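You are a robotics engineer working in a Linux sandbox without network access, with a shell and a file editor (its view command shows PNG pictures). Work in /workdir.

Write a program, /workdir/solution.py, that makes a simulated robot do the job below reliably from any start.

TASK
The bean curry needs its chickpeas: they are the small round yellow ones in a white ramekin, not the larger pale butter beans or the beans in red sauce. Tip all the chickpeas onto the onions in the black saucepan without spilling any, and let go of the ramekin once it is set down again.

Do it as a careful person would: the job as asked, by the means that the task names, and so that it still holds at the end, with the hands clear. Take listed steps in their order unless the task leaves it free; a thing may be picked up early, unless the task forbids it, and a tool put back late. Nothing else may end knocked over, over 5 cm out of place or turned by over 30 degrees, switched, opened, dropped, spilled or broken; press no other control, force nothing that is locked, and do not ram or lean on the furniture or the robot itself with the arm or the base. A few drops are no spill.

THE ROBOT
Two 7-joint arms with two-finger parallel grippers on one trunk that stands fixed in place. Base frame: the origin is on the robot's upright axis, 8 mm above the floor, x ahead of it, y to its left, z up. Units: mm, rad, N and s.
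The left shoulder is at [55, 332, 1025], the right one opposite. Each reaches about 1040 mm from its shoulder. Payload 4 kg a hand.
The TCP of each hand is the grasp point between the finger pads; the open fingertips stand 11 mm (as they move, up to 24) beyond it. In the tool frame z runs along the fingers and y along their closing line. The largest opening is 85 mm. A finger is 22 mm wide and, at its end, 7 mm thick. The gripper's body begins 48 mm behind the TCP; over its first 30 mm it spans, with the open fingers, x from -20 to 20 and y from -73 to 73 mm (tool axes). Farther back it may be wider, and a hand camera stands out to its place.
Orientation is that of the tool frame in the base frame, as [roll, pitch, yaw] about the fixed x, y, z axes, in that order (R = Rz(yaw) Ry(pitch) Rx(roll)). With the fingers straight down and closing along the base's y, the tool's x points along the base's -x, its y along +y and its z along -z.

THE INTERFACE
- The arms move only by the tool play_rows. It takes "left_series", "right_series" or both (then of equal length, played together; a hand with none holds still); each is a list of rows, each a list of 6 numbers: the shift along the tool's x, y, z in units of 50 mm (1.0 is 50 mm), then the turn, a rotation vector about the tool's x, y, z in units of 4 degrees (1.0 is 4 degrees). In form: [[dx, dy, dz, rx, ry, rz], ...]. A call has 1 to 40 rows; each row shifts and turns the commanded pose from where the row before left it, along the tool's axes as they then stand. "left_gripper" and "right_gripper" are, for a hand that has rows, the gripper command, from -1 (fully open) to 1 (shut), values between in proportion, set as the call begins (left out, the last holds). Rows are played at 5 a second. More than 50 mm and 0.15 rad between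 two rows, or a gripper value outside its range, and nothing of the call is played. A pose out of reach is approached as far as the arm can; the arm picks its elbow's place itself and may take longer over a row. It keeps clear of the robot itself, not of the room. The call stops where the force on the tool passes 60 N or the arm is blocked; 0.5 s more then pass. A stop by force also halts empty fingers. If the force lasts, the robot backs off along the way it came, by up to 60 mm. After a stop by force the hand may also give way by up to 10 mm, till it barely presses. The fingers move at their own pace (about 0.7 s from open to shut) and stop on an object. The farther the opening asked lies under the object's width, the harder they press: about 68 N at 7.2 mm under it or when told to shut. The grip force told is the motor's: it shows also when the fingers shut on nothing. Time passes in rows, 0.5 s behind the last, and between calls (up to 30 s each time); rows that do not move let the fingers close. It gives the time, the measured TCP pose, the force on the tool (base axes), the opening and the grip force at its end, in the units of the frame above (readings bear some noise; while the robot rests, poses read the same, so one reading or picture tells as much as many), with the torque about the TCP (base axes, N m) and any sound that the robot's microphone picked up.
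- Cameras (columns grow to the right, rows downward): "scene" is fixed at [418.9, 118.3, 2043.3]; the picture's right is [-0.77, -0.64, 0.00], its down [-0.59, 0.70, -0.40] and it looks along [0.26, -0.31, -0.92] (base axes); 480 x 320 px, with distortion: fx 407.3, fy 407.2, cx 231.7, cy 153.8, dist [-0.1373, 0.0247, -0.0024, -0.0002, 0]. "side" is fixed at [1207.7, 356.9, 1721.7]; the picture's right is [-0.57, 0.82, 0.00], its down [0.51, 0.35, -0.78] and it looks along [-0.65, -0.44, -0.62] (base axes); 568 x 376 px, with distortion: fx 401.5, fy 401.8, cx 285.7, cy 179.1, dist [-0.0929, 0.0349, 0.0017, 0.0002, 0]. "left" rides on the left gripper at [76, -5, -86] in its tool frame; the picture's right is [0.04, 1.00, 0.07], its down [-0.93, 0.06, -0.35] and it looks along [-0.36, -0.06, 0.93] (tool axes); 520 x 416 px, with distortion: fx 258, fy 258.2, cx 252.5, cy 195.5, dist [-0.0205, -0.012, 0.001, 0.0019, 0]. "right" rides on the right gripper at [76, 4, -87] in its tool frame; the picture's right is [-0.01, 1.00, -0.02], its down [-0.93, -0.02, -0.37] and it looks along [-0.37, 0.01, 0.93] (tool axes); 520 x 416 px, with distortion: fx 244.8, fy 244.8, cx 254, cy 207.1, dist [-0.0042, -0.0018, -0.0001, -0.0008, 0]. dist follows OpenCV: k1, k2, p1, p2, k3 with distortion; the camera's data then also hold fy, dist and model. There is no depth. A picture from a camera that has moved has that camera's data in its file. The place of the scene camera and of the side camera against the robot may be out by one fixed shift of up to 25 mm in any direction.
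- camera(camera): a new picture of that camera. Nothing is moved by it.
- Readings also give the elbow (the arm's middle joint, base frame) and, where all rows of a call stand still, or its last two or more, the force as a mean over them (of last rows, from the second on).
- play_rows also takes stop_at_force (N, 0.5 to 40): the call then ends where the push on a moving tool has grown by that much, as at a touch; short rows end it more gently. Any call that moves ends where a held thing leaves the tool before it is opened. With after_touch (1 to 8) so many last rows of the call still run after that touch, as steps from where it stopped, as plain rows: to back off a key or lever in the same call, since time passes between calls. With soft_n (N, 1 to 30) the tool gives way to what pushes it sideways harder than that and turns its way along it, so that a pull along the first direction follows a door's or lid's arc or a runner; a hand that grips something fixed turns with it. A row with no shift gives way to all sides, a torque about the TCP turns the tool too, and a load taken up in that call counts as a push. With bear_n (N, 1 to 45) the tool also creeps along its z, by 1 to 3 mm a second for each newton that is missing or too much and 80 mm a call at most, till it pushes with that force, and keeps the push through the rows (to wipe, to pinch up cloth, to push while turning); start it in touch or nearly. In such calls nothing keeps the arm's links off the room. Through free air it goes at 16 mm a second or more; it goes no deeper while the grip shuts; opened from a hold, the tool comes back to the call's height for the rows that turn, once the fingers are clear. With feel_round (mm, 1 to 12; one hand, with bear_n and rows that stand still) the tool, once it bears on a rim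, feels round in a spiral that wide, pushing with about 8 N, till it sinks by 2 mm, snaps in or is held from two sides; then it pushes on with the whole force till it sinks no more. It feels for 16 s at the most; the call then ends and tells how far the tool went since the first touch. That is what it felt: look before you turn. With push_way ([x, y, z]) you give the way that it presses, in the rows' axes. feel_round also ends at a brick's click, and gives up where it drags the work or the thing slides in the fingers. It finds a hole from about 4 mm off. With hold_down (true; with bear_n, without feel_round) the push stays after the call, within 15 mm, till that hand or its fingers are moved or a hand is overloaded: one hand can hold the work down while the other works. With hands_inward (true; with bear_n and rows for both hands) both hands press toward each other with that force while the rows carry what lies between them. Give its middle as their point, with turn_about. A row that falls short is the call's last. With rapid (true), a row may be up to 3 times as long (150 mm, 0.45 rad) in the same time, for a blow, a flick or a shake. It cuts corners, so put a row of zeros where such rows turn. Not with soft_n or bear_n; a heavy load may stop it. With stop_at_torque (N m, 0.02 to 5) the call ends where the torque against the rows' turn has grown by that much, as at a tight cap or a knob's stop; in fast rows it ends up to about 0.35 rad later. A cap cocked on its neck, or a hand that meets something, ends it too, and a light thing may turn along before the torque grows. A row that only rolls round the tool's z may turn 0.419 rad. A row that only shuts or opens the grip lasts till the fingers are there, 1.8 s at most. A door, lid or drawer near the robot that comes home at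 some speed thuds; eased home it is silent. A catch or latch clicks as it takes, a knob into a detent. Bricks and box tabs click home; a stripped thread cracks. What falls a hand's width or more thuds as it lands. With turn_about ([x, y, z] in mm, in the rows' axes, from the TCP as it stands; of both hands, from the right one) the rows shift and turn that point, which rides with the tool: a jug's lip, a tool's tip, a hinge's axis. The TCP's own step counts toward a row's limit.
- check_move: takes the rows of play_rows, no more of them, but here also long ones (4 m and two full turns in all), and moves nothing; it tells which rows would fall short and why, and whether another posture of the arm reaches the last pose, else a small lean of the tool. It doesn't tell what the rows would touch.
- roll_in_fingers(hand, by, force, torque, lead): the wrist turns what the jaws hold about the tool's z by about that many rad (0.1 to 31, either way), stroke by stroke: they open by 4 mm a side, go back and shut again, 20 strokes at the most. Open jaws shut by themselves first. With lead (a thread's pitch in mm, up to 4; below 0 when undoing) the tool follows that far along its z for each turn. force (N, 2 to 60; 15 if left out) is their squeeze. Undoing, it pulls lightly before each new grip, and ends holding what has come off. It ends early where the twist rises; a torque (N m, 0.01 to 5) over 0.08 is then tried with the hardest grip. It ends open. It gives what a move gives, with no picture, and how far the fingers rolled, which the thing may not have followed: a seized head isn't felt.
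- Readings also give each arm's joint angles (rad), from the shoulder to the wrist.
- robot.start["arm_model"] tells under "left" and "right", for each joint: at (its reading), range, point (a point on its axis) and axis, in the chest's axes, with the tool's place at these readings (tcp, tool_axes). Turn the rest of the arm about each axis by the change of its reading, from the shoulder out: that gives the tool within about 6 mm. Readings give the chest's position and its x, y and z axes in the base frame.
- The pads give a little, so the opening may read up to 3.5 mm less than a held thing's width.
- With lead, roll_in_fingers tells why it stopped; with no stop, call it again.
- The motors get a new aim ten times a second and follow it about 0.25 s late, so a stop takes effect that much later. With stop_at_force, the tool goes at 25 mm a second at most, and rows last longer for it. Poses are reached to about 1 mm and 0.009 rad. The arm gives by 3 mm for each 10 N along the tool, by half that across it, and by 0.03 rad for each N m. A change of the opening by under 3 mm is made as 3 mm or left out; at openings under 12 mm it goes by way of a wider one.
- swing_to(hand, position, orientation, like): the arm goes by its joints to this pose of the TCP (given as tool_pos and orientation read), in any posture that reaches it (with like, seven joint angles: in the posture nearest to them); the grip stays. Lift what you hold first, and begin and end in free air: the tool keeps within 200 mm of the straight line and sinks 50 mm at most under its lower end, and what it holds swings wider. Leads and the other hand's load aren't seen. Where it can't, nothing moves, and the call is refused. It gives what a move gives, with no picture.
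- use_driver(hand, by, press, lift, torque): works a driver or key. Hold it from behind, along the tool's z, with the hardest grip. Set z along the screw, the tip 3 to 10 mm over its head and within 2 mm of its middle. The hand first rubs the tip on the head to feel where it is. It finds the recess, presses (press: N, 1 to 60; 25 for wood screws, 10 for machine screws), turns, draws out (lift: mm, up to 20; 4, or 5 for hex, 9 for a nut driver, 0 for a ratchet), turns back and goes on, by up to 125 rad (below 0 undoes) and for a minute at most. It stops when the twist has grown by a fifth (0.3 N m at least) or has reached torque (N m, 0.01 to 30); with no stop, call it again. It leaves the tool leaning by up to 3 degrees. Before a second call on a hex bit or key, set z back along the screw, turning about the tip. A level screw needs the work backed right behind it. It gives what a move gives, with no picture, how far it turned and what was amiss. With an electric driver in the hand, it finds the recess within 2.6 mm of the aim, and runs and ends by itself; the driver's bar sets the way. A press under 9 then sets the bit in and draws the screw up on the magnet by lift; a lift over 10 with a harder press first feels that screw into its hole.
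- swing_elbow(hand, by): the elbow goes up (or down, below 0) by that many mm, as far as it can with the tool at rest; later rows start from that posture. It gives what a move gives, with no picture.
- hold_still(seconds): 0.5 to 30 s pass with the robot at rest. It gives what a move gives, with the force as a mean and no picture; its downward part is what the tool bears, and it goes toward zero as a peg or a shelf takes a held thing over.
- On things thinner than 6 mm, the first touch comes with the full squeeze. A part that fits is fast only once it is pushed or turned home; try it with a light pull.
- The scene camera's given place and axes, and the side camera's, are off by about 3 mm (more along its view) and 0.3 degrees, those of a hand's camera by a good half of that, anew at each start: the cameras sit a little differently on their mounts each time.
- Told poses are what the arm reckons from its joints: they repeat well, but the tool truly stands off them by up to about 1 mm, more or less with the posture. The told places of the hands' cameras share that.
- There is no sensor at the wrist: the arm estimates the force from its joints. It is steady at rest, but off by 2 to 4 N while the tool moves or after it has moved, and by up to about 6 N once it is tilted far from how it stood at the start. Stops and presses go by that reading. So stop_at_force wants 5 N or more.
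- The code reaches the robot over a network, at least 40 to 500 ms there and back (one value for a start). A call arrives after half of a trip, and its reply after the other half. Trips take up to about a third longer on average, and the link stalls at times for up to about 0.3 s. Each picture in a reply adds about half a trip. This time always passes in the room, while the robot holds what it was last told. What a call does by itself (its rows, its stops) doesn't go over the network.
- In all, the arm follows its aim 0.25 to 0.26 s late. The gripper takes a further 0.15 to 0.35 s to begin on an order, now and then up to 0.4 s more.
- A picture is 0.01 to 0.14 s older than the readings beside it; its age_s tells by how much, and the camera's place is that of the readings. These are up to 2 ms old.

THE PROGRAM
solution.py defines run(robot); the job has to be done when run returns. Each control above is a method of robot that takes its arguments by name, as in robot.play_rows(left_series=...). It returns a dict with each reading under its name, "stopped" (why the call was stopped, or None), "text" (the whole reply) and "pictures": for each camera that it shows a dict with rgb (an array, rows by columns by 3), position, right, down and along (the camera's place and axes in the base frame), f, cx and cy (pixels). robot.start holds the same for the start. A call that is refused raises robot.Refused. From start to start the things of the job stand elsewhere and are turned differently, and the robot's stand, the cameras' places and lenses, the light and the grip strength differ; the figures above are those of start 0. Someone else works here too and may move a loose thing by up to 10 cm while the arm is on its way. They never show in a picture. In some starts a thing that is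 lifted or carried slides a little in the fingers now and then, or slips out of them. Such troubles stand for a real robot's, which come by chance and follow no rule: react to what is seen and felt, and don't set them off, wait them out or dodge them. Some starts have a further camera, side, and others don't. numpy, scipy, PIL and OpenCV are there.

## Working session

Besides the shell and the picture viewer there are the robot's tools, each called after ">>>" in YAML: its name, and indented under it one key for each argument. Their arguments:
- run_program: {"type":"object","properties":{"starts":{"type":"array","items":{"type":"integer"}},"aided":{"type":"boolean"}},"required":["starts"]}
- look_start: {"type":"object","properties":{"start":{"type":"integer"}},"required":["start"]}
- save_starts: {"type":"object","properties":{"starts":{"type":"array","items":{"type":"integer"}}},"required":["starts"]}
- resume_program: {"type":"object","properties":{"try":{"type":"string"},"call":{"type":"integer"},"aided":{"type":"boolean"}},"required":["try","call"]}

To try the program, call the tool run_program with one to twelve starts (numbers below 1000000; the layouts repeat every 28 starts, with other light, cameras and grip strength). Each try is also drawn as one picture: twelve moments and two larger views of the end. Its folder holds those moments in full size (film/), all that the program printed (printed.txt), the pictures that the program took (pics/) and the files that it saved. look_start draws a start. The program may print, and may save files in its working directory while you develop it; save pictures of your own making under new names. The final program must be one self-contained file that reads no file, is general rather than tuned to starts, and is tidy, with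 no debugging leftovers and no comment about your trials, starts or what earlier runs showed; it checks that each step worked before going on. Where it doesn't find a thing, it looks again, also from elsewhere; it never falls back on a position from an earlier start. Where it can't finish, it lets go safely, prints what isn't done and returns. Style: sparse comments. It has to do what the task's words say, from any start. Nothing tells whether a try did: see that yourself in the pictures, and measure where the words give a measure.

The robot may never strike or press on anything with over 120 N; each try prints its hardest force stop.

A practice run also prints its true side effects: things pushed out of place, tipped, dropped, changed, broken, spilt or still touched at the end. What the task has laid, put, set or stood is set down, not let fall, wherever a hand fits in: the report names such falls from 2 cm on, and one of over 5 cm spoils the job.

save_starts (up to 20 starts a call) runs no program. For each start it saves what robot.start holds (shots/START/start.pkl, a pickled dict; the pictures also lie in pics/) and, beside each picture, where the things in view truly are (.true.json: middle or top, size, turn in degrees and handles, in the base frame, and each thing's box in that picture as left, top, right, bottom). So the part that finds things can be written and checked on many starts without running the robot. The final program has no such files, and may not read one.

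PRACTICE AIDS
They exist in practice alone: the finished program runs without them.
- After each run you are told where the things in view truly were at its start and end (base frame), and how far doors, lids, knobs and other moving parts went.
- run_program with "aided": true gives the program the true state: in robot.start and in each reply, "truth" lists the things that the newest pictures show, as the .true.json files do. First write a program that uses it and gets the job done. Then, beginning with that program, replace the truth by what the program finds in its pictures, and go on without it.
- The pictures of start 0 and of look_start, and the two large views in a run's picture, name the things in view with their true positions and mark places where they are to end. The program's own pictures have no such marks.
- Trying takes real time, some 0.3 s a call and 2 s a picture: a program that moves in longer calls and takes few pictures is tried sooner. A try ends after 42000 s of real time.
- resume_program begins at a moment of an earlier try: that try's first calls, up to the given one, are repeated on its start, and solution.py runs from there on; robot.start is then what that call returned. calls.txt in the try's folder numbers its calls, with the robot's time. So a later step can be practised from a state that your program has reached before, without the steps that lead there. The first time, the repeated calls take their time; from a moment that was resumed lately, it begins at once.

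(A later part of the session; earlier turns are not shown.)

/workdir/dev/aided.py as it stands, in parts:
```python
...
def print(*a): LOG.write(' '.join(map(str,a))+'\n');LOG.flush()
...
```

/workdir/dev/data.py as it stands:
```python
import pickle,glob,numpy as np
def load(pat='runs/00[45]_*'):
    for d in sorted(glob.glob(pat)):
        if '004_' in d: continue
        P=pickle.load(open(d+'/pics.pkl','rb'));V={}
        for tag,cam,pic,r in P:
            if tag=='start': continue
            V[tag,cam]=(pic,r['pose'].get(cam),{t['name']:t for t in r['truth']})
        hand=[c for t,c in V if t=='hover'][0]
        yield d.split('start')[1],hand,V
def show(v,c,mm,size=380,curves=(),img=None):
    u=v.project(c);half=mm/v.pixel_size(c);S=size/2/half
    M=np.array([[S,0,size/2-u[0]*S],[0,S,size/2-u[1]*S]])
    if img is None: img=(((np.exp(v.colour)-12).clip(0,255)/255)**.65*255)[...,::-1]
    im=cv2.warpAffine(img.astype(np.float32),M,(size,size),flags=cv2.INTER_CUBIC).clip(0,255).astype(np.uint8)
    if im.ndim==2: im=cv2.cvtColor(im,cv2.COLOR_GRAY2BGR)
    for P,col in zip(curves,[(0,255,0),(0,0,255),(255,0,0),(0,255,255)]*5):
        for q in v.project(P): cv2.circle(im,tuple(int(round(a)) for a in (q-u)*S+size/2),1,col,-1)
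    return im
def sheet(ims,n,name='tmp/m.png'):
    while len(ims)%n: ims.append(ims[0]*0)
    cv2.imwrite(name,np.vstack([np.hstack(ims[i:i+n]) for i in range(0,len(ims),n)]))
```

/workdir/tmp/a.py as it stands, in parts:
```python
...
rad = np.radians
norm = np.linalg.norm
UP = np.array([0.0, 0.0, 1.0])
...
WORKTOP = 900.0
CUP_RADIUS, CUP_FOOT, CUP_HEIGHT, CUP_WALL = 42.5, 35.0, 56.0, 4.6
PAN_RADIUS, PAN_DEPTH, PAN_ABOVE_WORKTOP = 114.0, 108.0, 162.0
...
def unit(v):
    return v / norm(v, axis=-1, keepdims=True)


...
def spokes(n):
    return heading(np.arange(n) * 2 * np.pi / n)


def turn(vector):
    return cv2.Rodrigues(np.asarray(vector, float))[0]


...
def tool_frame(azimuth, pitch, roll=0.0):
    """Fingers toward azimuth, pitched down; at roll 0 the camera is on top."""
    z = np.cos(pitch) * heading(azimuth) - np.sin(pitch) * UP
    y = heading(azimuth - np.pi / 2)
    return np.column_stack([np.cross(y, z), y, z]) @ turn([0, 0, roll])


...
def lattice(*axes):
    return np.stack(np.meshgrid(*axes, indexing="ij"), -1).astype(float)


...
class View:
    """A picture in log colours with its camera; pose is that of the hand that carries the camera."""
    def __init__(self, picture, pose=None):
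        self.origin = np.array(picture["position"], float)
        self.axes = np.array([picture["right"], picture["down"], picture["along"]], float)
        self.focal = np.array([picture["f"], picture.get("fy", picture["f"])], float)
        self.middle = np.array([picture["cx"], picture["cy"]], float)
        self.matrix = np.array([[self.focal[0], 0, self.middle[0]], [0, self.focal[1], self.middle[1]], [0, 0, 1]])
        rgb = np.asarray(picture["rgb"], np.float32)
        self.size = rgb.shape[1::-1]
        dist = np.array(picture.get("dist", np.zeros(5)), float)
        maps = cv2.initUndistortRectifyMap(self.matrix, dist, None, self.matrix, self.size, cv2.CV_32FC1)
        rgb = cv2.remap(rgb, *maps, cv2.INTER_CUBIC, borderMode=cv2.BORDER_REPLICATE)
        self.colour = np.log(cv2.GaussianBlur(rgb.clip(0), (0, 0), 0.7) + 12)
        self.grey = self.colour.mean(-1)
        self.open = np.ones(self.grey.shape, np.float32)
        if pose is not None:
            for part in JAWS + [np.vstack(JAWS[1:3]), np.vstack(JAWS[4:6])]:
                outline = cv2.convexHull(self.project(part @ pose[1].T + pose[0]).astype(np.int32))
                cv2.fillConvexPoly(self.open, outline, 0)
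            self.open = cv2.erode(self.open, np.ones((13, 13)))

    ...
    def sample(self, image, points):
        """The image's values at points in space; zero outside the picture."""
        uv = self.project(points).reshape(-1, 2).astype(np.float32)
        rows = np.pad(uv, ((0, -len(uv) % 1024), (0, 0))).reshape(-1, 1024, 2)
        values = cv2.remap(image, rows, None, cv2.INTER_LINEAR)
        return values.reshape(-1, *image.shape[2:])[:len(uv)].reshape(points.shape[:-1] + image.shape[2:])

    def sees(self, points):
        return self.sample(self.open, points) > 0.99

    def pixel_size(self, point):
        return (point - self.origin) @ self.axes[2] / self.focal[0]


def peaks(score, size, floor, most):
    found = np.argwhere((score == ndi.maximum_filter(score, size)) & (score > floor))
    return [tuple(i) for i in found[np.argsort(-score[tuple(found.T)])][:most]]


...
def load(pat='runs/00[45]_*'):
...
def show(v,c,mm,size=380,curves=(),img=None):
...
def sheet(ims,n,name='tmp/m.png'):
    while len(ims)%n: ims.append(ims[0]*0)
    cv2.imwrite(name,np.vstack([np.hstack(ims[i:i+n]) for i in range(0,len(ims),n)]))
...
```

```bash
cd /workdir; python3 - <<'E'
s=open('src/a_geometry.py').read()
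s=s.replace("CUP_RADIUS, CUP_FOOT, CUP_HEIGHT, CUP_WALL = 42.5, 35.0, 56.0, 4.6","CUP_RADIUS, CUP_FOOT, CUP_HEIGHT, CUP_WALL = 43.2, 35.0, 57.0, 7.8")
open('src/a_geometry.py','w').write(s)
s=open('src/b_view.py').read()
s=s.replace("        self.grey = self.colour.mean(-1)\n","        self.grey = self.colour.mean(-1)\n        self.white = self.colour @ np.array([-0.55, -0.2, 1.0], np.float32)\n")
open('src/b_view.py','w').write(s)
E
cat > src/c_cup.py <<'E'
# ---------------------------------------------------------------- ramekins

def rim_outline(view, centre, axis, radius, filled):
    """Points where the white rim ends, the directions that lead off the white, and which of them show."""
    first = unit(np.cross(axis, view.axes[0]))
    out = spokes(72) @ np.array([first, np.cross(axis, first), axis])
    ray = unit(centre + radius * out - view.origin)
    across = unit(np.cross(ray, np.cross(axis, out)))
    across *= np.sign((across * out).sum(-1, keepdims=True))
    facing = (ray * unit(out - 0.12 * axis)).sum(-1)
    rounding = 2 * (across - out)
    points = centre + np.vstack([radius * out + rounding, (radius - CUP_WALL) * out - rounding])
    return points, np.vstack([across, -across]), np.r_[facing > -0.02, filled & (facing < -0.2)]


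def fit_rim(views, model, spread, reach, filled=True, held=False):
    """Fits model(x) = (centre, axis, radius) to the rim's edges; gives x and the share of the rim that agrees."""
    spread = np.array(spread, float)
    x = np.zeros(len(spread))
    share = 0.0
    for width in [reach, reach, 0.6 * reach, 0.4 * reach, 2.0, 1.5]:
        slopes, gaps, weights, agree, expected = [], [], [], 0, 0
        for view in views:
            points, ways, use = rim_outline(view, *model(x), filled)
            expected += use.sum()
            if not held:
                use &= view.sees(points)
            if use.sum() < 8:
                continue
            pixel = view.pixel_size(model(x)[0])
            span = max(width, 1.5 * pixel)
            offsets = np.linspace(-span, span, 41)
            line = points[use, None] + ways[use, None] * offsets[:, None]
            half = ways[use, None] * max(pixel, 0.6)
            drop = view.sample(view.white, line - half) - view.sample(view.white, line + half)
            best = (drop * np.exp(-0.3 * (offsets / span) ** 2)).argmax(1)
            strength = drop[np.arange(len(best)), best] * (best > 0) * (best < 40)
            slopes.append(np.transpose([((rim_outline(view, *model(x + d), filled)[0] - points) * ways).sum(-1)[use]
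                                        / d.sum() for d in np.diag(spread * 1e-3)]))
            gaps.append(offsets[best])
            weights.append(np.clip(strength / 0.08, 0, 1) / max(0.5, pixel))
            agree += ((strength > 0.025) & (np.abs(offsets[best]) < max(1.0, 0.8 * pixel))).sum()
        if not slopes:
            return x, 0.0
        slopes, gaps, weights = np.vstack(slopes), np.concatenate(gaps), np.concatenate(weights)
        step = np.zeros_like(x)
        for scale in np.geomspace(width, max(0.6, 0.2 * width), 6):
            w = weights / (1 + ((gaps - slopes @ step) / scale) ** 2)
            step = np.linalg.lstsq(np.vstack([slopes * w[:, None], np.diag(1 / spread)]),
                                   np.r_[gaps * w, -x / spread], rcond=None)[0]
        x = x + step
        share = agree / expected
    return x, share


def fit_standing(views, centre, height_spread=5.0, filled=True):
    """The middle of an upright ramekin's rim, and how well it fits."""
    spread = (20, 20, height_spread, 0.25)
    x, share = fit_rim(views, lambda x: (centre + x[:3], UP, CUP_RADIUS + x[3]), spread, 7.0, filled)
    return centre + x[:3], share


def fit_held(view, pose, rim, axis):
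    """The rim's middle and the axis of the held ramekin in the tool frame, and how well they fit."""
    def in_tool(x, shift, lean):
        return rim + shift + x[:3], turn([0, lean + x[3], x[4]]) @ axis

    def in_room(x, shift, lean):
        middle, along = in_tool(x, shift, lean)
        return pose[0] + pose[1] @ middle, pose[1] @ along, CUP_RADIUS

    def edge_strength(guess):
        points, ways, use = rim_outline(view, *in_room(np.zeros(5), *guess), False)
        inner, outer = view.sample(view.white, np.stack([points - 2.5 * ways, points + 2.5 * ways])[:, use])
        return np.clip(inner - outer, -0.2, 0.2).mean()

    ahead = np.cross(axis, [0, 1, 0])
    guess = max(((up * axis + (forward - 20 * lean) * ahead, lean) for up in (-8, -4, 0, 4, 8, 13, 18)
                 for forward in (-5, 0, 5, 10) for lean in rad([-20, -10, 0, 8])), key=edge_strength)
    x, share = fit_rim([view], lambda x: in_room(x, *guess), (6, 3, 6, 0.08, 0.004), 4.0, False, True)
    return *in_tool(x, *guess), share


def rim_candidates(view, height, filled):
    """Places where a level white ring of a ramekin's size shows at about this height."""
    cell = 2.0
    plane = lattice(np.arange(400, 1150, cell), np.arange(-800, 800, cell), [height])[:, :, 0]
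    white = cv2.GaussianBlur(view.sample(view.white, plane), (0, 0), 0.8)
    seen = cv2.erode(view.sees(plane).astype(np.float32), np.ones((7, 7)))
    slope = np.stack(np.gradient(white), -1)
    slope *= (seen / (norm(slope, axis=-1) + 0.02))[..., None]
    offset = lattice(np.arange(-25, 26), np.arange(-25, 26)) * cell
    r = norm(offset, axis=-1) + 1e-6
    edge, wall = [np.exp(-0.5 * ((r - at) / 1.5) ** 2) for at in (CUP_RADIUS, CUP_RADIUS - 0.6 * CUP_WALL)]
    score = sum(cv2.filter2D(slope[..., k], -1, -edge * offset[..., k] / r / edge.sum()) for k in (0, 1))
    if filled:
        inside = r < 0.6 * CUP_RADIUS
        score *= np.clip(cv2.filter2D(white, -1, wall / wall.sum() - inside / inside.sum()) / 0.15, 0, 1)
    return [plane[i] for i in peaks(score * seen, 15, 0.15, 14 if filled else 40)]


def contents(view, centre):
    """How red and how yellow the filling is against the white rim, and the spacing of its beans in mm."""
    ray = unit(centre - view.origin)
    side = unit(np.cross(ray, view.axes[1]))
    points = centre - 14 * UP + lattice(np.arange(-45, 46), np.arange(-45, 46)) @ [side, np.cross(ray, side)]
    rays = points - view.origin
    inside = norm(view.origin + rays * (centre[2] - view.origin[2]) / rays[..., 2:] - centre, axis=-1) < 34
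    rim = centre + (CUP_RADIUS - CUP_WALL / 2) * spokes(60)
    white = ndi.gaussian_filter(view.sample(view.white, points), 2.5)
    darker = np.percentile(white[inside], 25)
    inside &= white <= darker + 0.35 * max(0, np.median(view.sample(view.white, rim)) - darker)
    patch = view.sample(view.colour, points)
    red, green, blue = np.median(patch[inside], 0) - np.median(view.sample(view.colour, rim), 0)
    bumps = -ndi.gaussian_laplace(patch[..., :2].mean(-1), 1.6)
    beans = ((bumps == ndi.maximum_filter(bumps, 5)) & inside & (bumps > 0)).sum()
    return red - green, green - blue, np.sqrt(inside.sum() / max(beans, 1))


def find_ramekins(views, height, filled=True):
    """The rims' middles of the upright ramekins that show alike in two of the views."""
    found = []
    for view in views:
        for guess in rim_candidates(view, height, filled):
            if any(norm(guess - other) < CUP_RADIUS for other in found):
                continue
            centre, share = fit_standing([view], guess, filled=filled)
            clear = [v for v in views if v.sees(centre + CUP_RADIUS * spokes(12)).all()]
            if share < 0.55 or norm(centre - guess) > 35 or len(clear) < 2:
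                continue
            clear = [v for v in clear if fit_standing([v], centre, filled=filled)[1] > 0.55]
            if len(clear) >= 2:
                centre, share = fit_standing(clear, centre, 20, filled)
                if share > 0.55 and abs(centre[2] - height) < 30:
                    found.append(centre)
    return found


def rank_as_chickpeas(views, ramekins):
    """The ramekins that hold yellowish beans, the yellowest and finest filling first."""
    ranked = []
    for centre in ramekins:
        clear = [v for v in views if v.sees(centre + CUP_RADIUS * spokes(12)).all()]
        if clear:
            red, yellow, grain = np.median([contents(v, centre) for v in clear], 0)
            if yellow > 0.15 and red < 0.85 * yellow and 6 < grain < 14:
                ranked.append((yellow - 0.5 * red - 0.06 * grain, centre))
    return [centre for _, centre in sorted(ranked, key=lambda item: -item[0])]


def leftover_area(view, centre, axis):
    """The area (mm²) of the largest chickpea-coloured patch inside the ramekin."""
    first = unit(np.cross(axis, view.axes[0]))
    offset = lattice(np.arange(-45, 46), np.arange(-45, 46))
    patch = view.sample(view.colour, centre + offset @ [first, np.cross(axis, first)])
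    inside = norm(offset, axis=-1) < CUP_RADIUS - CUP_WALL
    yellow = ndi.gaussian_filter(patch[..., :2].mean(-1) - patch[..., 2], 1.0)
    spots, count = ndi.label(inside & (yellow - ndi.grey_opening(yellow, 25) > 0.25)
                             | inside & (yellow - np.percentile(yellow[inside], 10) > 0.55))
    return np.bincount(spots.ravel())[1:].max() if count else 0


E
cat src/[abc]_*.py dev/data.py > tmp/a.py; cat >> tmp/a.py <<'E'
np.set_printoptions(precision=1,suppress=True,linewidth=200)
import time
ims=[]
for s,h,V in load():
    T=V['high',h][2];tr=np.array(T['chickpea ramekin']['centre'])+[0,0,27.7]
    vs=[View(*V[t,'left'][:2]) for t in('s0','s2')];t0=time.time()
    R=find_ramekins(vs,957);C=rank_as_chickpeas(vs,R);t1=time.time()-t0
    c,sh=fit_standing([View(*V[t,h][:2]) for t in('high','hover','near')],tr+[3,-3,4])
    G=tool_frame(0.,rad(35));rim,ax=G.T@[5,0,22],G.T@UP;o=[]
    for t in('lift','top','over','pour50','pour100','pour120','after','down'):
        pic,pose,T=V[t,h];v=View(pic,pose);t0=time.time()
        rim,ax,share=fit_held(v,pose,rim,ax);t2=time.time()-t0
        cup=T['chickpea ramekin'];e=pose[1].T@(pose[0]+pose[1]@(rim-27.7*ax)-cup['centre'])
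        o.append(f"{e[0]:.0f},{e[2]:.0f},{np.degrees(np.arccos((pose[1]@ax)[2]))-cup['tilt']:.0f}°,{share:.2f}"+(f" A{leftover_area(v,pose[0]+pose[1]@rim,pose[1]@ax)}" if t in('pour100','pour120','after','down') else ''))
        if t in('pour100','after','down'): ims.append(show(v,pose[0]+pose[1]@rim,60,200,[rim_outline(v,pose[0]+pose[1]@rim,pose[1]@ax,CUP_RADIUS,False)[0][:72:2]]))
    print(s,len(R),len(C),C[0]-tr if C else None,c-tr,f'{sh:.2f}',' | '.join(o))
print(t1,t2)
sheet(ims,9)
E
python3 tmp/a.py
```

```text
1 2 2 [ 4.  -2.2  0.9] [ 4.4 -0.1 -2.4] 0.94 0,2,0°,0.96 | 2,1,7°,0.75 | -0,7,0°,0.74 | 1,4,1°,0.88 | -1,-1,-6°,0.64 A1097 | 1,3,1°,0.90 A326 | 1,3,1°,0.82 A24 | 3,-1,2°,0.74 A0
10 3 2 [ 0.8 -0.4  3.8] [ 2.1 -0.7 -2.2] 0.99 -0,2,2°,0.93 | 0,2,6°,0.69 | 1,3,-9°,0.50 | -1,2,-0°,0.93 | 1,-3,-4°,0.50 A1180 | -1,2,6°,0.86 A5 | 8,-7,8°,0.53 A60 | -0,2,1°,0.93 A0
11 2 2 [1.8 2.1 5.3] [ 2.5  1.8 -0.3] 1.00 1,0,1°,1.00 | 2,-0,3°,0.76 | 2,-1,-7°,0.69 | 0,1,-0°,0.86 | 2,-1,2°,0.82 A1573 | 2,4,10°,0.70 A114 | 2,8,-3°,0.53 A0 | 1,1,5°,0.83 A0
2 2 2 [1.6 1.6 5.3] [1.8 1.4 1.8] 0.97 1,-1,1°,0.99 | 2,-1,0°,0.85 | 2,-1,-1°,0.99 | 2,-1,0°,0.88 | 14,-11,-4°,0.43 A1106 | 2,-1,-0°,0.98 A371 | 2,-1,-0°,0.98 A0 | 2,-1,0°,0.97 A0
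22 2 2 [ 3.6 -2.2  4. ] [ 2.8 -3.  -0.8] 0.99 1,1,0°,0.96 | 2,-0,6°,0.81 | 2,2,-3°,0.86 | 3,3,0°,0.97 | 3,1,1°,0.85 A1667 | 1,2,-0°,0.96 A49 | 2,1,-3°,0.81 A35 | 1,2,1°,0.96 A0
3 3 2 [ 0.4 -0.3  0.1] [1.  0.6 0.9] 1.00 2,-1,1°,0.99 | 1,-1,2°,0.92 | 1,-1,1°,0.93 | -0,1,1°,0.94 | 4,-9,6°,0.72 A1623 | -0,-2,7°,0.82 A97 | 1,-2,0°,0.93 A0 | 2,-1,1°,1.00 A0
4 2 2 [ 4.7  1.  -0.9] [ 0.7  0.7 -3.7] 0.98 -3,2,1°,0.96 | -1,2,6°,0.85 | -1,2,-5°,0.89 | -1,-1,1°,0.94 | -0,-1,2°,0.93 A1449 | 0,0,-0°,1.00 A45 | -1,1,2°,1.00 A0 | -1,-2,0°,0.76 A0
5 2 2 [ 4.9 -2.4  1.9] [ 2.9 -0.4 -0.4] 0.95 1,2,1°,0.92 | 1,2,1°,0.72 | 1,3,-1°,0.93 | 1,2,-1°,0.71 | -1,-4,-7°,0.61 A1031 | 1,1,0°,0.84 A179 | 2,4,2°,0.89 A167 | 2,2,-0°,0.88 A0
6 2 2 [ 8.1  1.6 -8.2] [ 3.  -0.2 -6.1] 0.97 -4,5,0°,0.99 | 0,-0,10°,0.69 | -5,8,1°,0.64 | -2,5,0°,0.92 | 8,-5,2°,0.53 A1493 | -1,3,7°,0.90 A66 | -2,3,-3°,0.69 A215 | -4,4,-1°,1.00 A0
7 1 1 [5.3 3.3 3.2] [ 3.3  2.5 -1.6] 0.97 -1,2,0°,1.00 | 2,-2,11°,0.74 | 6,2,6°,0.57 | 0,11,1°,0.58 | 10,4,2°,0.44 A1643 | -1,5,8°,0.61 A31 | 6,2,5°,0.61 A10 | -0,2,5°,0.89 A0
8 1 1 [ 0.1 -0.5 -0.1] [ 1.5  0.7 -3. ] 0.99 -1,2,-1°,0.94 | -2,6,6°,0.69 | -3,5,-3°,0.90 | -2,3,2°,0.89 | 1,1,3°,0.79 A1630 | 0,4,0°,0.93 A3 | -2,3,-5°,0.85 A14 | -1,2,1°,0.90 A0
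9 3 2 [ 3.8 -1.9  4.2] [ 4.4 -1.4 -1.8] 0.86 1,3,0°,0.89 | 1,3,6°,0.81 | 4,6,9°,0.67 | 1,4,-0°,0.89 | 1,7,6°,0.58 A1812 | -0,9,14°,0.78 A0 | 16,-4,20°,0.63 A19 | 5,-1,18°,0.67 A0
0.5053889751434326 0.03496742248535156
```

View /workdir/tmp/m.png

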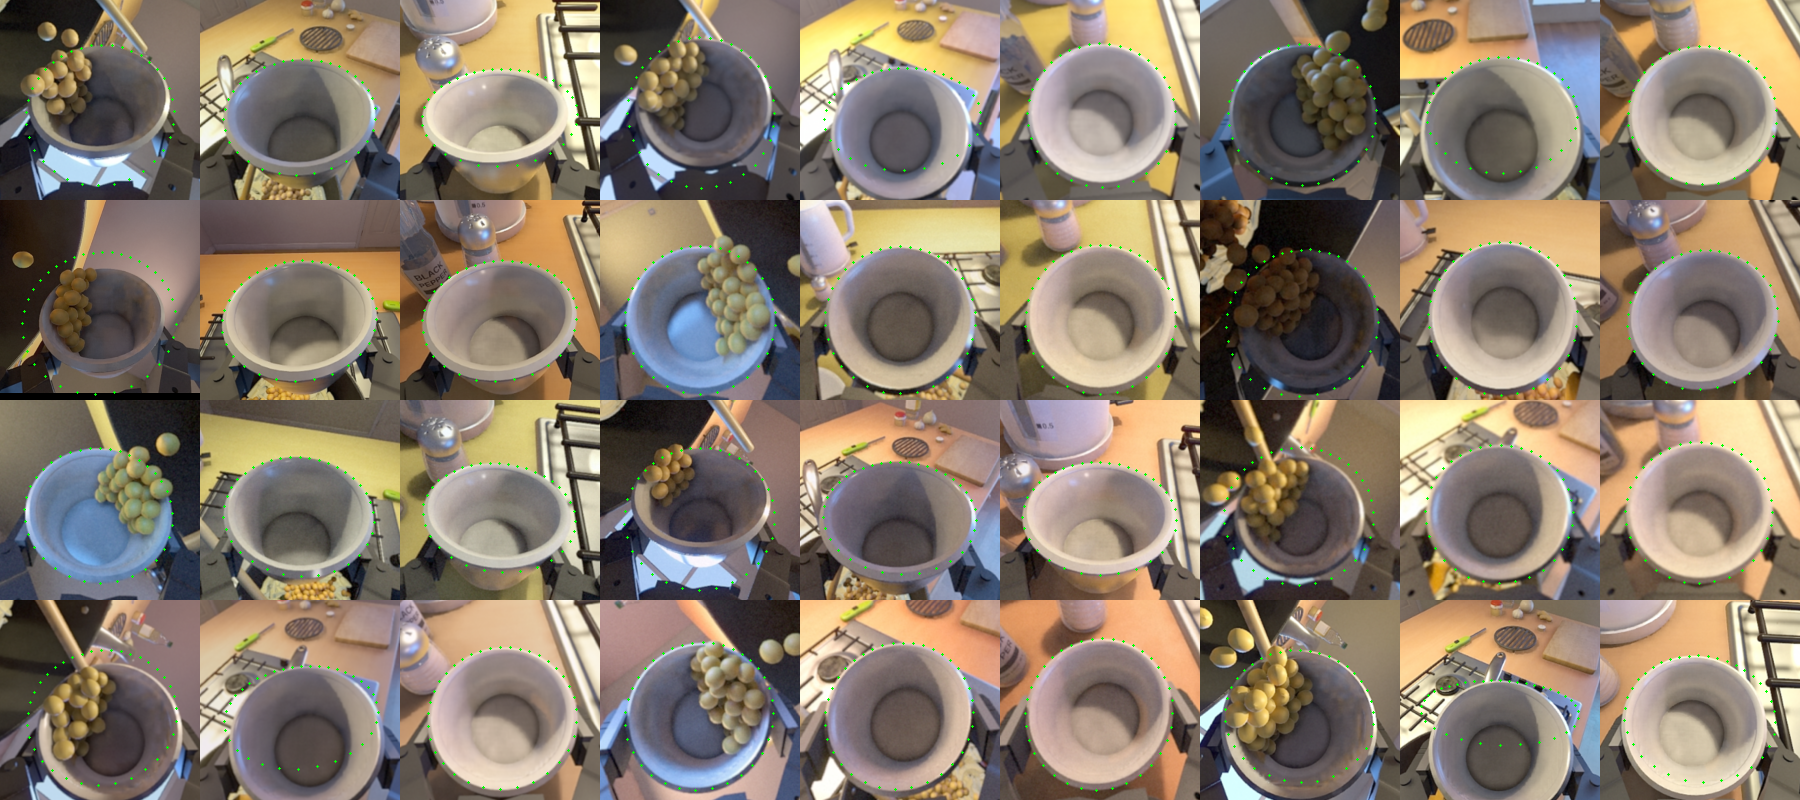

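```bash
cd /workdir && ls -la . dev src runs tmp | head -120
```

```text
.:
total 56
drwxr-xr-x 10 agent agent  4096 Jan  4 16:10 .
drwxr-xr-x 22 root  root   4096 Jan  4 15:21 ..
drwxr-xr-x  2 agent agent  4096 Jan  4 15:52 __pycache__
drwxr-xr-x  2 agent agent  4096 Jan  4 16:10 dev
drwxr-xr-x  2 agent agent  4096 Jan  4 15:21 pics
drwxr-xr-x 17 agent agent  4096 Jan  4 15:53 runs
drwxr-xr-x 38 agent agent  4096 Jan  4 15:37 shots
-rw-r--r--  1 agent agent 12192 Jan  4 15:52 solution.py
drwxr-xr-x  2 agent agent  4096 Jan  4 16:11 src
drwxr-xr-x  3 agent agent  4096 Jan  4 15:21 start0
drwxr-xr-x  2 agent agent  4096 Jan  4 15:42 tmp

dev:
total 40
drwxr-xr-x  2 agent agent 4096 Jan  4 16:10 .
drwxr-xr-x 10 agent agent 4096 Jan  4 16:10 ..
-rw-r--r--  1 agent agent 4377 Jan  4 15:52 aided.py
-rw-r--r--  1 agent agent 1699 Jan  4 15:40 base.py
-rw-r--r--  1 agent agent  915 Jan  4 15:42 cam.py
-rw-r--r--  1 agent agent 1194 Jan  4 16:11 data.py
-rw-r--r--  1 agent agent 1015 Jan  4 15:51 kin.py
-rw-r--r--  1 agent agent 4186 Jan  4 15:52 plan.py

runs:
total 68
drwxr-xr-x 17 agent agent 4096 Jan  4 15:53 .
drwxr-xr-x 10 agent agent 4096 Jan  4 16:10 ..
drwxr-xr-x  4 agent agent 4096 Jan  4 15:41 003_start3
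drwxr-xr-x  4 agent agent 4096 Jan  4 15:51 004_start0
drwxr-xr-x  4 agent agent 4096 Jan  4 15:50 004_start1
drwxr-xr-x  4 agent agent 4096 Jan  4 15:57 005_start1
drwxr-xr-x  4 agent agent 4096 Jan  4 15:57 005_start10
drwxr-xr-x  4 agent agent 4096 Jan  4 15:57 005_start11
drwxr-xr-x  4 agent agent 4096 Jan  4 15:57 005_start2
drwxr-xr-x  4 agent agent 4096 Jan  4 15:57 005_start22
drwxr-xr-x  4 agent agent 4096 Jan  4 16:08 005_start3
drwxr-xr-x  4 agent agent 4096 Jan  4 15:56 005_start4
drwxr-xr-x  4 agent agent 4096 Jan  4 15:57 005_start5
drwxr-xr-x  4 agent agent 4096 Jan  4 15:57 005_start6
drwxr-xr-x  4 agent agent 4096 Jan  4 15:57 005_start7
drwxr-xr-x  4 agent agent 4096 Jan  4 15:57 005_start8
drwxr-xr-x  4 agent agent 4096 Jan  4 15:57 005_start9

src:
total 28
drwxr-xr-x  2 agent agent 4096 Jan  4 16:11 .
drwxr-xr-x 10 agent agent 4096 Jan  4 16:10 ..
-rw-r--r--  1 agent agent 3013 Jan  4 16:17 a_geometry.py
-rw-r--r--  1 agent agent 2603 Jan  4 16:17 b_view.py
-rw-r--r--  1 agent agent 8711 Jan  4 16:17 c_cup.py

tmp:
total 15500
drwxr-xr-x  2 agent agent    4096 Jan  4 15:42 .
drwxr-xr-x 10 agent agent    4096 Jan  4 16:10 ..
-rw-r--r--  1 agent agent   16773 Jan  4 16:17 a.py
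-rw-r--r--  1 agent agent 2351821 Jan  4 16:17 m.png
-rw-r--r--  1 agent agent 3388946 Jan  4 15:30 m_scene0.png
-rw-r--r--  1 agent agent 3242550 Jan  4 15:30 m_scene1.png
-rw-r--r--  1 agent agent 3425572 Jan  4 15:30 m_side0.png
-rw-r--r--  1 agent agent 3410617 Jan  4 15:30 m_side1.png
-rw-r--r--  1 agent agent     511 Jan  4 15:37 mont.py
-rw-r--r--  1 agent agent     504 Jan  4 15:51 pm.py
-rw-r--r--  1 agent agent     533 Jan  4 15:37 tr.py
```

```bash
cd /workdir && cat src/a_geometry.py src/b_view.py src/c_cup.py
```

```text
"""Tips the chickpeas from their ramekin onto the onions in the saucepan, then puts the ramekin back."""
import cv2
import numpy as np
from scipy import ndimage as ndi
from scipy.spatial import cKDTree
from scipy.spatial.transform import Rotation

rad = np.radians
norm = np.linalg.norm
UP = np.array([0.0, 0.0, 1.0])

# Nominal sizes (mm); places and heights come from the cameras.
WORKTOP = 900.0
CUP_RADIUS, CUP_FOOT, CUP_HEIGHT, CUP_WALL = 43.2, 35.0, 57.0, 7.8
PAN_RADIUS, PAN_DEPTH, PAN_ABOVE_WORKTOP = 114.0, 108.0, 162.0
SPOON_LENGTH = 315.0


# ---------------------------------------------------------------- geometry

def unit(v):
    return v / norm(v, axis=-1, keepdims=True)


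def heading(angle):
    return np.stack([np.cos(angle), np.sin(angle), np.zeros_like(angle)], -1)


def bearing(v):
    return np.arctan2(v[1], v[0])


def spokes(n):
    return heading(np.arange(n) * 2 * np.pi / n)


def turn(vector):
    return cv2.Rodrigues(np.asarray(vector, float))[0]


def turn_between(a, b):
    return Rotation.from_matrix(a.T @ b).as_rotvec()


def tool_frame(azimuth, pitch, roll=0.0):
    """Fingers toward azimuth, pitched down; at roll 0 the camera is on top."""
    z = np.cos(pitch) * heading(azimuth) - np.sin(pitch) * UP
    y = heading(azimuth - np.pi / 2)
    return np.column_stack([np.cross(y, z), y, z]) @ turn([0, 0, roll])


def between(start, ends, step, angle):
    """Poses from start through all the ends, at most step and angle apart."""
    poses = []
    for p, frame in ends:
        w = turn_between(start[1], frame)
        n = int(max(1, np.ceil(norm(p - start[0]) / step), np.ceil(norm(w) / angle)))
        poses += [(start[0] + (p - start[0]) * t, start[1] @ turn(w * t)) for t in np.arange(1, n + 1) / n]
        start = (p, frame)
    return poses


def at_height(p, z):
    return np.array([p[0], p[1], z])


def lattice(*axes):
    return np.stack(np.meshgrid(*axes, indexing="ij"), -1).astype(float)


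def box(lo, hi, step=11):
    points = lattice(*[np.linspace(a, b, int(np.ceil(abs(b - a) / step)) + 1) for a, b in zip(lo, hi)])
    return points[(np.isclose(points, lo) | np.isclose(points, hi)).any(-1)]


def tube(radius, z0, z1, step=14):
    ring = radius * spokes(int(2 * np.pi * radius / step))
    return np.vstack([ring + z * UP for z in np.arange(z0, z1 + 1, step)])


def distance_to_segment(points, a, b):
    t = np.clip((points - a) @ (b - a) / ((b - a) @ (b - a)), 0, 1)
    return norm(points - a - t[..., None] * (b - a), axis=-1)


# The hand's surface in its tool frame.
JAWS = [box(np.multiply(lo, [1, s, 1]), np.multiply(hi, [1, s, 1])) for s in (1, -1) for lo, hi in
        [([-11, 41, -25], [11, 52, 14]), ([-20, 40, -48], [20, 70, -22]), ([-20, 0, -80], [20, 73, -48])]]
HAND = np.vstack(JAWS + [tube(39, -125, -65), tube(43, -260, -130), tube(55, -350, -265, 20),
                         box([-59, -19, -120], [-35, 19, -73]), box([60, -20, -115], [100, 20, -78]),
                         box([35, -47, -168], [83, 47, -133])])


# ---------------------------------------------------------------- pictures

class View:
    """A picture in log colours with its camera; pose is that of the hand that carries the camera."""

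    def __init__(self, picture, pose=None):
        self.origin = np.array(picture["position"], float)
        self.axes = np.array([picture["right"], picture["down"], picture["along"]], float)
        self.focal = np.array([picture["f"], picture.get("fy", picture["f"])], float)
        self.middle = np.array([picture["cx"], picture["cy"]], float)
        self.matrix = np.array([[self.focal[0], 0, self.middle[0]], [0, self.focal[1], self.middle[1]], [0, 0, 1]])
        rgb = np.asarray(picture["rgb"], np.float32)
        self.size = rgb.shape[1::-1]
        dist = np.array(picture.get("dist", np.zeros(5)), float)
        maps = cv2.initUndistortRectifyMap(self.matrix, dist, None, self.matrix, self.size, cv2.CV_32FC1)
        rgb = cv2.remap(rgb, *maps, cv2.INTER_CUBIC, borderMode=cv2.BORDER_REPLICATE)
        self.colour = np.log(cv2.GaussianBlur(rgb.clip(0), (0, 0), 0.7) + 12)
        self.grey = self.colour.mean(-1)
        self.white = self.colour @ np.array([-0.55, -0.2, 1.0], np.float32)
        self.open = np.ones(self.grey.shape, np.float32)
        if pose is not None:
            for part in JAWS + [np.vstack(JAWS[1:3]), np.vstack(JAWS[4:6])]:
                outline = cv2.convexHull(self.project(part @ pose[1].T + pose[0]).astype(np.int32))
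                cv2.fillConvexPoly(self.open, outline, 0)
            self.open = cv2.erode(self.open, np.ones((13, 13)))

    def project(self, points):
        local = (points - self.origin) @ self.axes.T
        return (local[..., :2] / np.maximum(local[..., 2:], 1) * self.focal + self.middle).clip(-2e4, 2e4)

    def sample(self, image, points):
        """The image's values at points in space; zero outside the picture."""
        uv = self.project(points).reshape(-1, 2).astype(np.float32)
        rows = np.pad(uv, ((0, -len(uv) % 1024), (0, 0))).reshape(-1, 1024, 2)
        values = cv2.remap(image, rows, None, cv2.INTER_LINEAR)
        return values.reshape(-1, *image.shape[2:])[:len(uv)].reshape(points.shape[:-1] + image.shape[2:])

    def sees(self, points):
        return self.sample(self.open, points) > 0.99

    def pixel_size(self, point):
        return (point - self.origin) @ self.axes[2] / self.focal[0]


def peaks(score, size, floor, most):
    found = np.argwhere((score == ndi.maximum_filter(score, size)) & (score > floor))
    return [tuple(i) for i in found[np.argsort(-score[tuple(found.T)])][:most]]


# ---------------------------------------------------------------- ramekins

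def rim_outline(view, centre, axis, radius, filled):
    """Points where the white rim ends, the directions that lead off the white, and which of them show."""
    first = unit(np.cross(axis, view.axes[0]))
    out = spokes(72) @ np.array([first, np.cross(axis, first), axis])
    ray = unit(centre + radius * out - view.origin)
    across = unit(np.cross(ray, np.cross(axis, out)))
    across *= np.sign((across * out).sum(-1, keepdims=True))
    facing = (ray * unit(out - 0.12 * axis)).sum(-1)
    rounding = 2 * (across - out)
    points = centre + np.vstack([radius * out + rounding, (radius - CUP_WALL) * out - rounding])
    return points, np.vstack([across, -across]), np.r_[facing > -0.02, filled & (facing < -0.2)]


def fit_rim(views, model, spread, reach, filled=True, held=False):
    """Fits model(x) = (centre, axis, radius) to the rim's edges; gives x and the share of the rim that agrees."""
    spread = np.array(spread, float)
    x = np.zeros(len(spread))
    share = 0.0
    for width in [reach, reach, 0.6 * reach, 0.4 * reach, 2.0, 1.5]:
        slopes, gaps, weights, agree, expected = [], [], [], 0, 0
        for view in views:
            points, ways, use = rim_outline(view, *model(x), filled)
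            expected += use.sum()
            if not held:
                use &= view.sees(points)
            if use.sum() < 8:
                continue
            pixel = view.pixel_size(model(x)[0])
            span = max(width, 1.5 * pixel)
            offsets = np.linspace(-span, span, 41)
            line = points[use, None] + ways[use, None] * offsets[:, None]
            half = ways[use, None] * max(pixel, 0.6)
            drop = view.sample(view.white, line - half) - view.sample(view.white, line + half)
            best = (drop * np.exp(-0.3 * (offsets / span) ** 2)).argmax(1)
            strength = drop[np.arange(len(best)), best] * (best > 0) * (best < 40)
            slopes.append(np.transpose([((rim_outline(view, *model(x + d), filled)[0] - points) * ways).sum(-1)[use]
                                        / d.sum() for d in np.diag(spread * 1e-3)]))
            gaps.append(offsets[best])
            weights.append(np.clip(strength / 0.08, 0, 1) / max(0.5, pixel))
            agree += ((strength > 0.025) & (np.abs(offsets[best]) < max(1.0, 0.8 * pixel))).sum()
        if not slopes:
            return x, 0.0
        slopes, gaps, weights = np.vstack(slopes), np.concatenate(gaps), np.concatenate(weights)
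        step = np.zeros_like(x)
        for scale in np.geomspace(width, max(0.6, 0.2 * width), 6):
            w = weights / (1 + ((gaps - slopes @ step) / scale) ** 2)
            step = np.linalg.lstsq(np.vstack([slopes * w[:, None], np.diag(1 / spread)]),
                                   np.r_[gaps * w, -x / spread], rcond=None)[0]
        x = x + step
        share = agree / expected
    return x, share


def fit_standing(views, centre, height_spread=5.0, filled=True):
    """The middle of an upright ramekin's rim, and how well it fits."""
    spread = (20, 20, height_spread, 0.25)
    x, share = fit_rim(views, lambda x: (centre + x[:3], UP, CUP_RADIUS + x[3]), spread, 7.0, filled)
    return centre + x[:3], share


def fit_held(view, pose, rim, axis):
    """The rim's middle and the axis of the held ramekin in the tool frame, and how well they fit."""
    def in_tool(x, shift, lean):
        return rim + shift + x[:3], turn([0, lean + x[3], x[4]]) @ axis

    def in_room(x, shift, lean):
        middle, along = in_tool(x, shift, lean)
        return pose[0] + pose[1] @ middle, pose[1] @ along, CUP_RADIUS

    def edge_strength(guess):
        points, ways, use = rim_outline(view, *in_room(np.zeros(5), *guess), False)
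        inner, outer = view.sample(view.white, np.stack([points - 2.5 * ways, points + 2.5 * ways])[:, use])
        return np.clip(inner - outer, -0.2, 0.2).mean()

    ahead = np.cross(axis, [0, 1, 0])
    guess = max(((up * axis + (forward - 20 * lean) * ahead, lean) for up in (-8, -4, 0, 4, 8, 13, 18)
                 for forward in (-5, 0, 5, 10) for lean in rad([-20, -10, 0, 8])), key=edge_strength)
    x, share = fit_rim([view], lambda x: in_room(x, *guess), (6, 3, 6, 0.08, 0.004), 4.0, False, True)
    return *in_tool(x, *guess), share


def rim_candidates(view, height, filled):
    """Places where a level white ring of a ramekin's size shows at about this height."""
    cell = 2.0
    plane = lattice(np.arange(400, 1150, cell), np.arange(-800, 800, cell), [height])[:, :, 0]
    white = cv2.GaussianBlur(view.sample(view.white, plane), (0, 0), 0.8)
    seen = cv2.erode(view.sees(plane).astype(np.float32), np.ones((7, 7)))
    slope = np.stack(np.gradient(white), -1)
    slope *= (seen / (norm(slope, axis=-1) + 0.02))[..., None]
    offset = lattice(np.arange(-25, 26), np.arange(-25, 26)) * cell
    r = norm(offset, axis=-1) + 1e-6
    edge, wall = [np.exp(-0.5 * ((r - at) / 1.5) ** 2) for at in (CUP_RADIUS, CUP_RADIUS - 0.6 * CUP_WALL)]
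    score = sum(cv2.filter2D(slope[..., k], -1, -edge * offset[..., k] / r / edge.sum()) for k in (0, 1))
    if filled:
        inside = r < 0.6 * CUP_RADIUS
        score *= np.clip(cv2.filter2D(white, -1, wall / wall.sum() - inside / inside.sum()) / 0.15, 0, 1)
    return [plane[i] for i in peaks(score * seen, 15, 0.15, 14 if filled else 40)]


def contents(view, centre):
    """How red and how yellow the filling is against the white rim, and the spacing of its beans in mm."""
    ray = unit(centre - view.origin)
    side = unit(np.cross(ray, view.axes[1]))
    points = centre - 14 * UP + lattice(np.arange(-45, 46), np.arange(-45, 46)) @ [side, np.cross(ray, side)]
    rays = points - view.origin
    inside = norm(view.origin + rays * (centre[2] - view.origin[2]) / rays[..., 2:] - centre, axis=-1) < 34
    rim = centre + (CUP_RADIUS - CUP_WALL / 2) * spokes(60)
    white = ndi.gaussian_filter(view.sample(view.white, points), 2.5)
    darker = np.percentile(white[inside], 25)
    inside &= white <= darker + 0.35 * max(0, np.median(view.sample(view.white, rim)) - darker)
    patch = view.sample(view.colour, points)
    red, green, blue = np.median(patch[inside], 0) - np.median(view.sample(view.colour, rim), 0)
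    bumps = -ndi.gaussian_laplace(patch[..., :2].mean(-1), 1.6)
    beans = ((bumps == ndi.maximum_filter(bumps, 5)) & inside & (bumps > 0)).sum()
    return red - green, green - blue, np.sqrt(inside.sum() / max(beans, 1))


def find_ramekins(views, height, filled=True):
    """The rims' middles of the upright ramekins that show alike in two of the views."""
    found = []
    for view in views:
        for guess in rim_candidates(view, height, filled):
            if any(norm(guess - other) < CUP_RADIUS for other in found):
                continue
            centre, share = fit_standing([view], guess, filled=filled)
            clear = [v for v in views if v.sees(centre + CUP_RADIUS * spokes(12)).all()]
            if share < 0.55 or norm(centre - guess) > 35 or len(clear) < 2:
                continue
            clear = [v for v in clear if fit_standing([v], centre, filled=filled)[1] > 0.55]
            if len(clear) >= 2:
                centre, share = fit_standing(clear, centre, 20, filled)
                if share > 0.55 and abs(centre[2] - height) < 30:
                    found.append(centre)
    return found


def rank_as_chickpeas(views, ramekins):
    """The ramekins that hold yellowish beans, the yellowest and finest filling first."""
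    ranked = []
    for centre in ramekins:
        clear = [v for v in views if v.sees(centre + CUP_RADIUS * spokes(12)).all()]
        if clear:
            red, yellow, grain = np.median([contents(v, centre) for v in clear], 0)
            if yellow > 0.15 and red < 0.85 * yellow and 6 < grain < 14:
                ranked.append((yellow - 0.5 * red - 0.06 * grain, centre))
    return [centre for _, centre in sorted(ranked, key=lambda item: -item[0])]


def leftover_area(view, centre, axis):
    """The area (mm²) of the largest chickpea-coloured patch inside the ramekin."""
    first = unit(np.cross(axis, view.axes[0]))
    offset = lattice(np.arange(-45, 46), np.arange(-45, 46))
    patch = view.sample(view.colour, centre + offset @ [first, np.cross(axis, first)])
    inside = norm(offset, axis=-1) < CUP_RADIUS - CUP_WALL
    yellow = ndi.gaussian_filter(patch[..., :2].mean(-1) - patch[..., 2], 1.0)
    spots, count = ndi.label(inside & (yellow - ndi.grey_opening(yellow, 25) > 0.25)
                             | inside & (yellow - np.percentile(yellow[inside], 10) > 0.55))
    return np.bincount(spots.ravel())[1:].max() if count else 0
```

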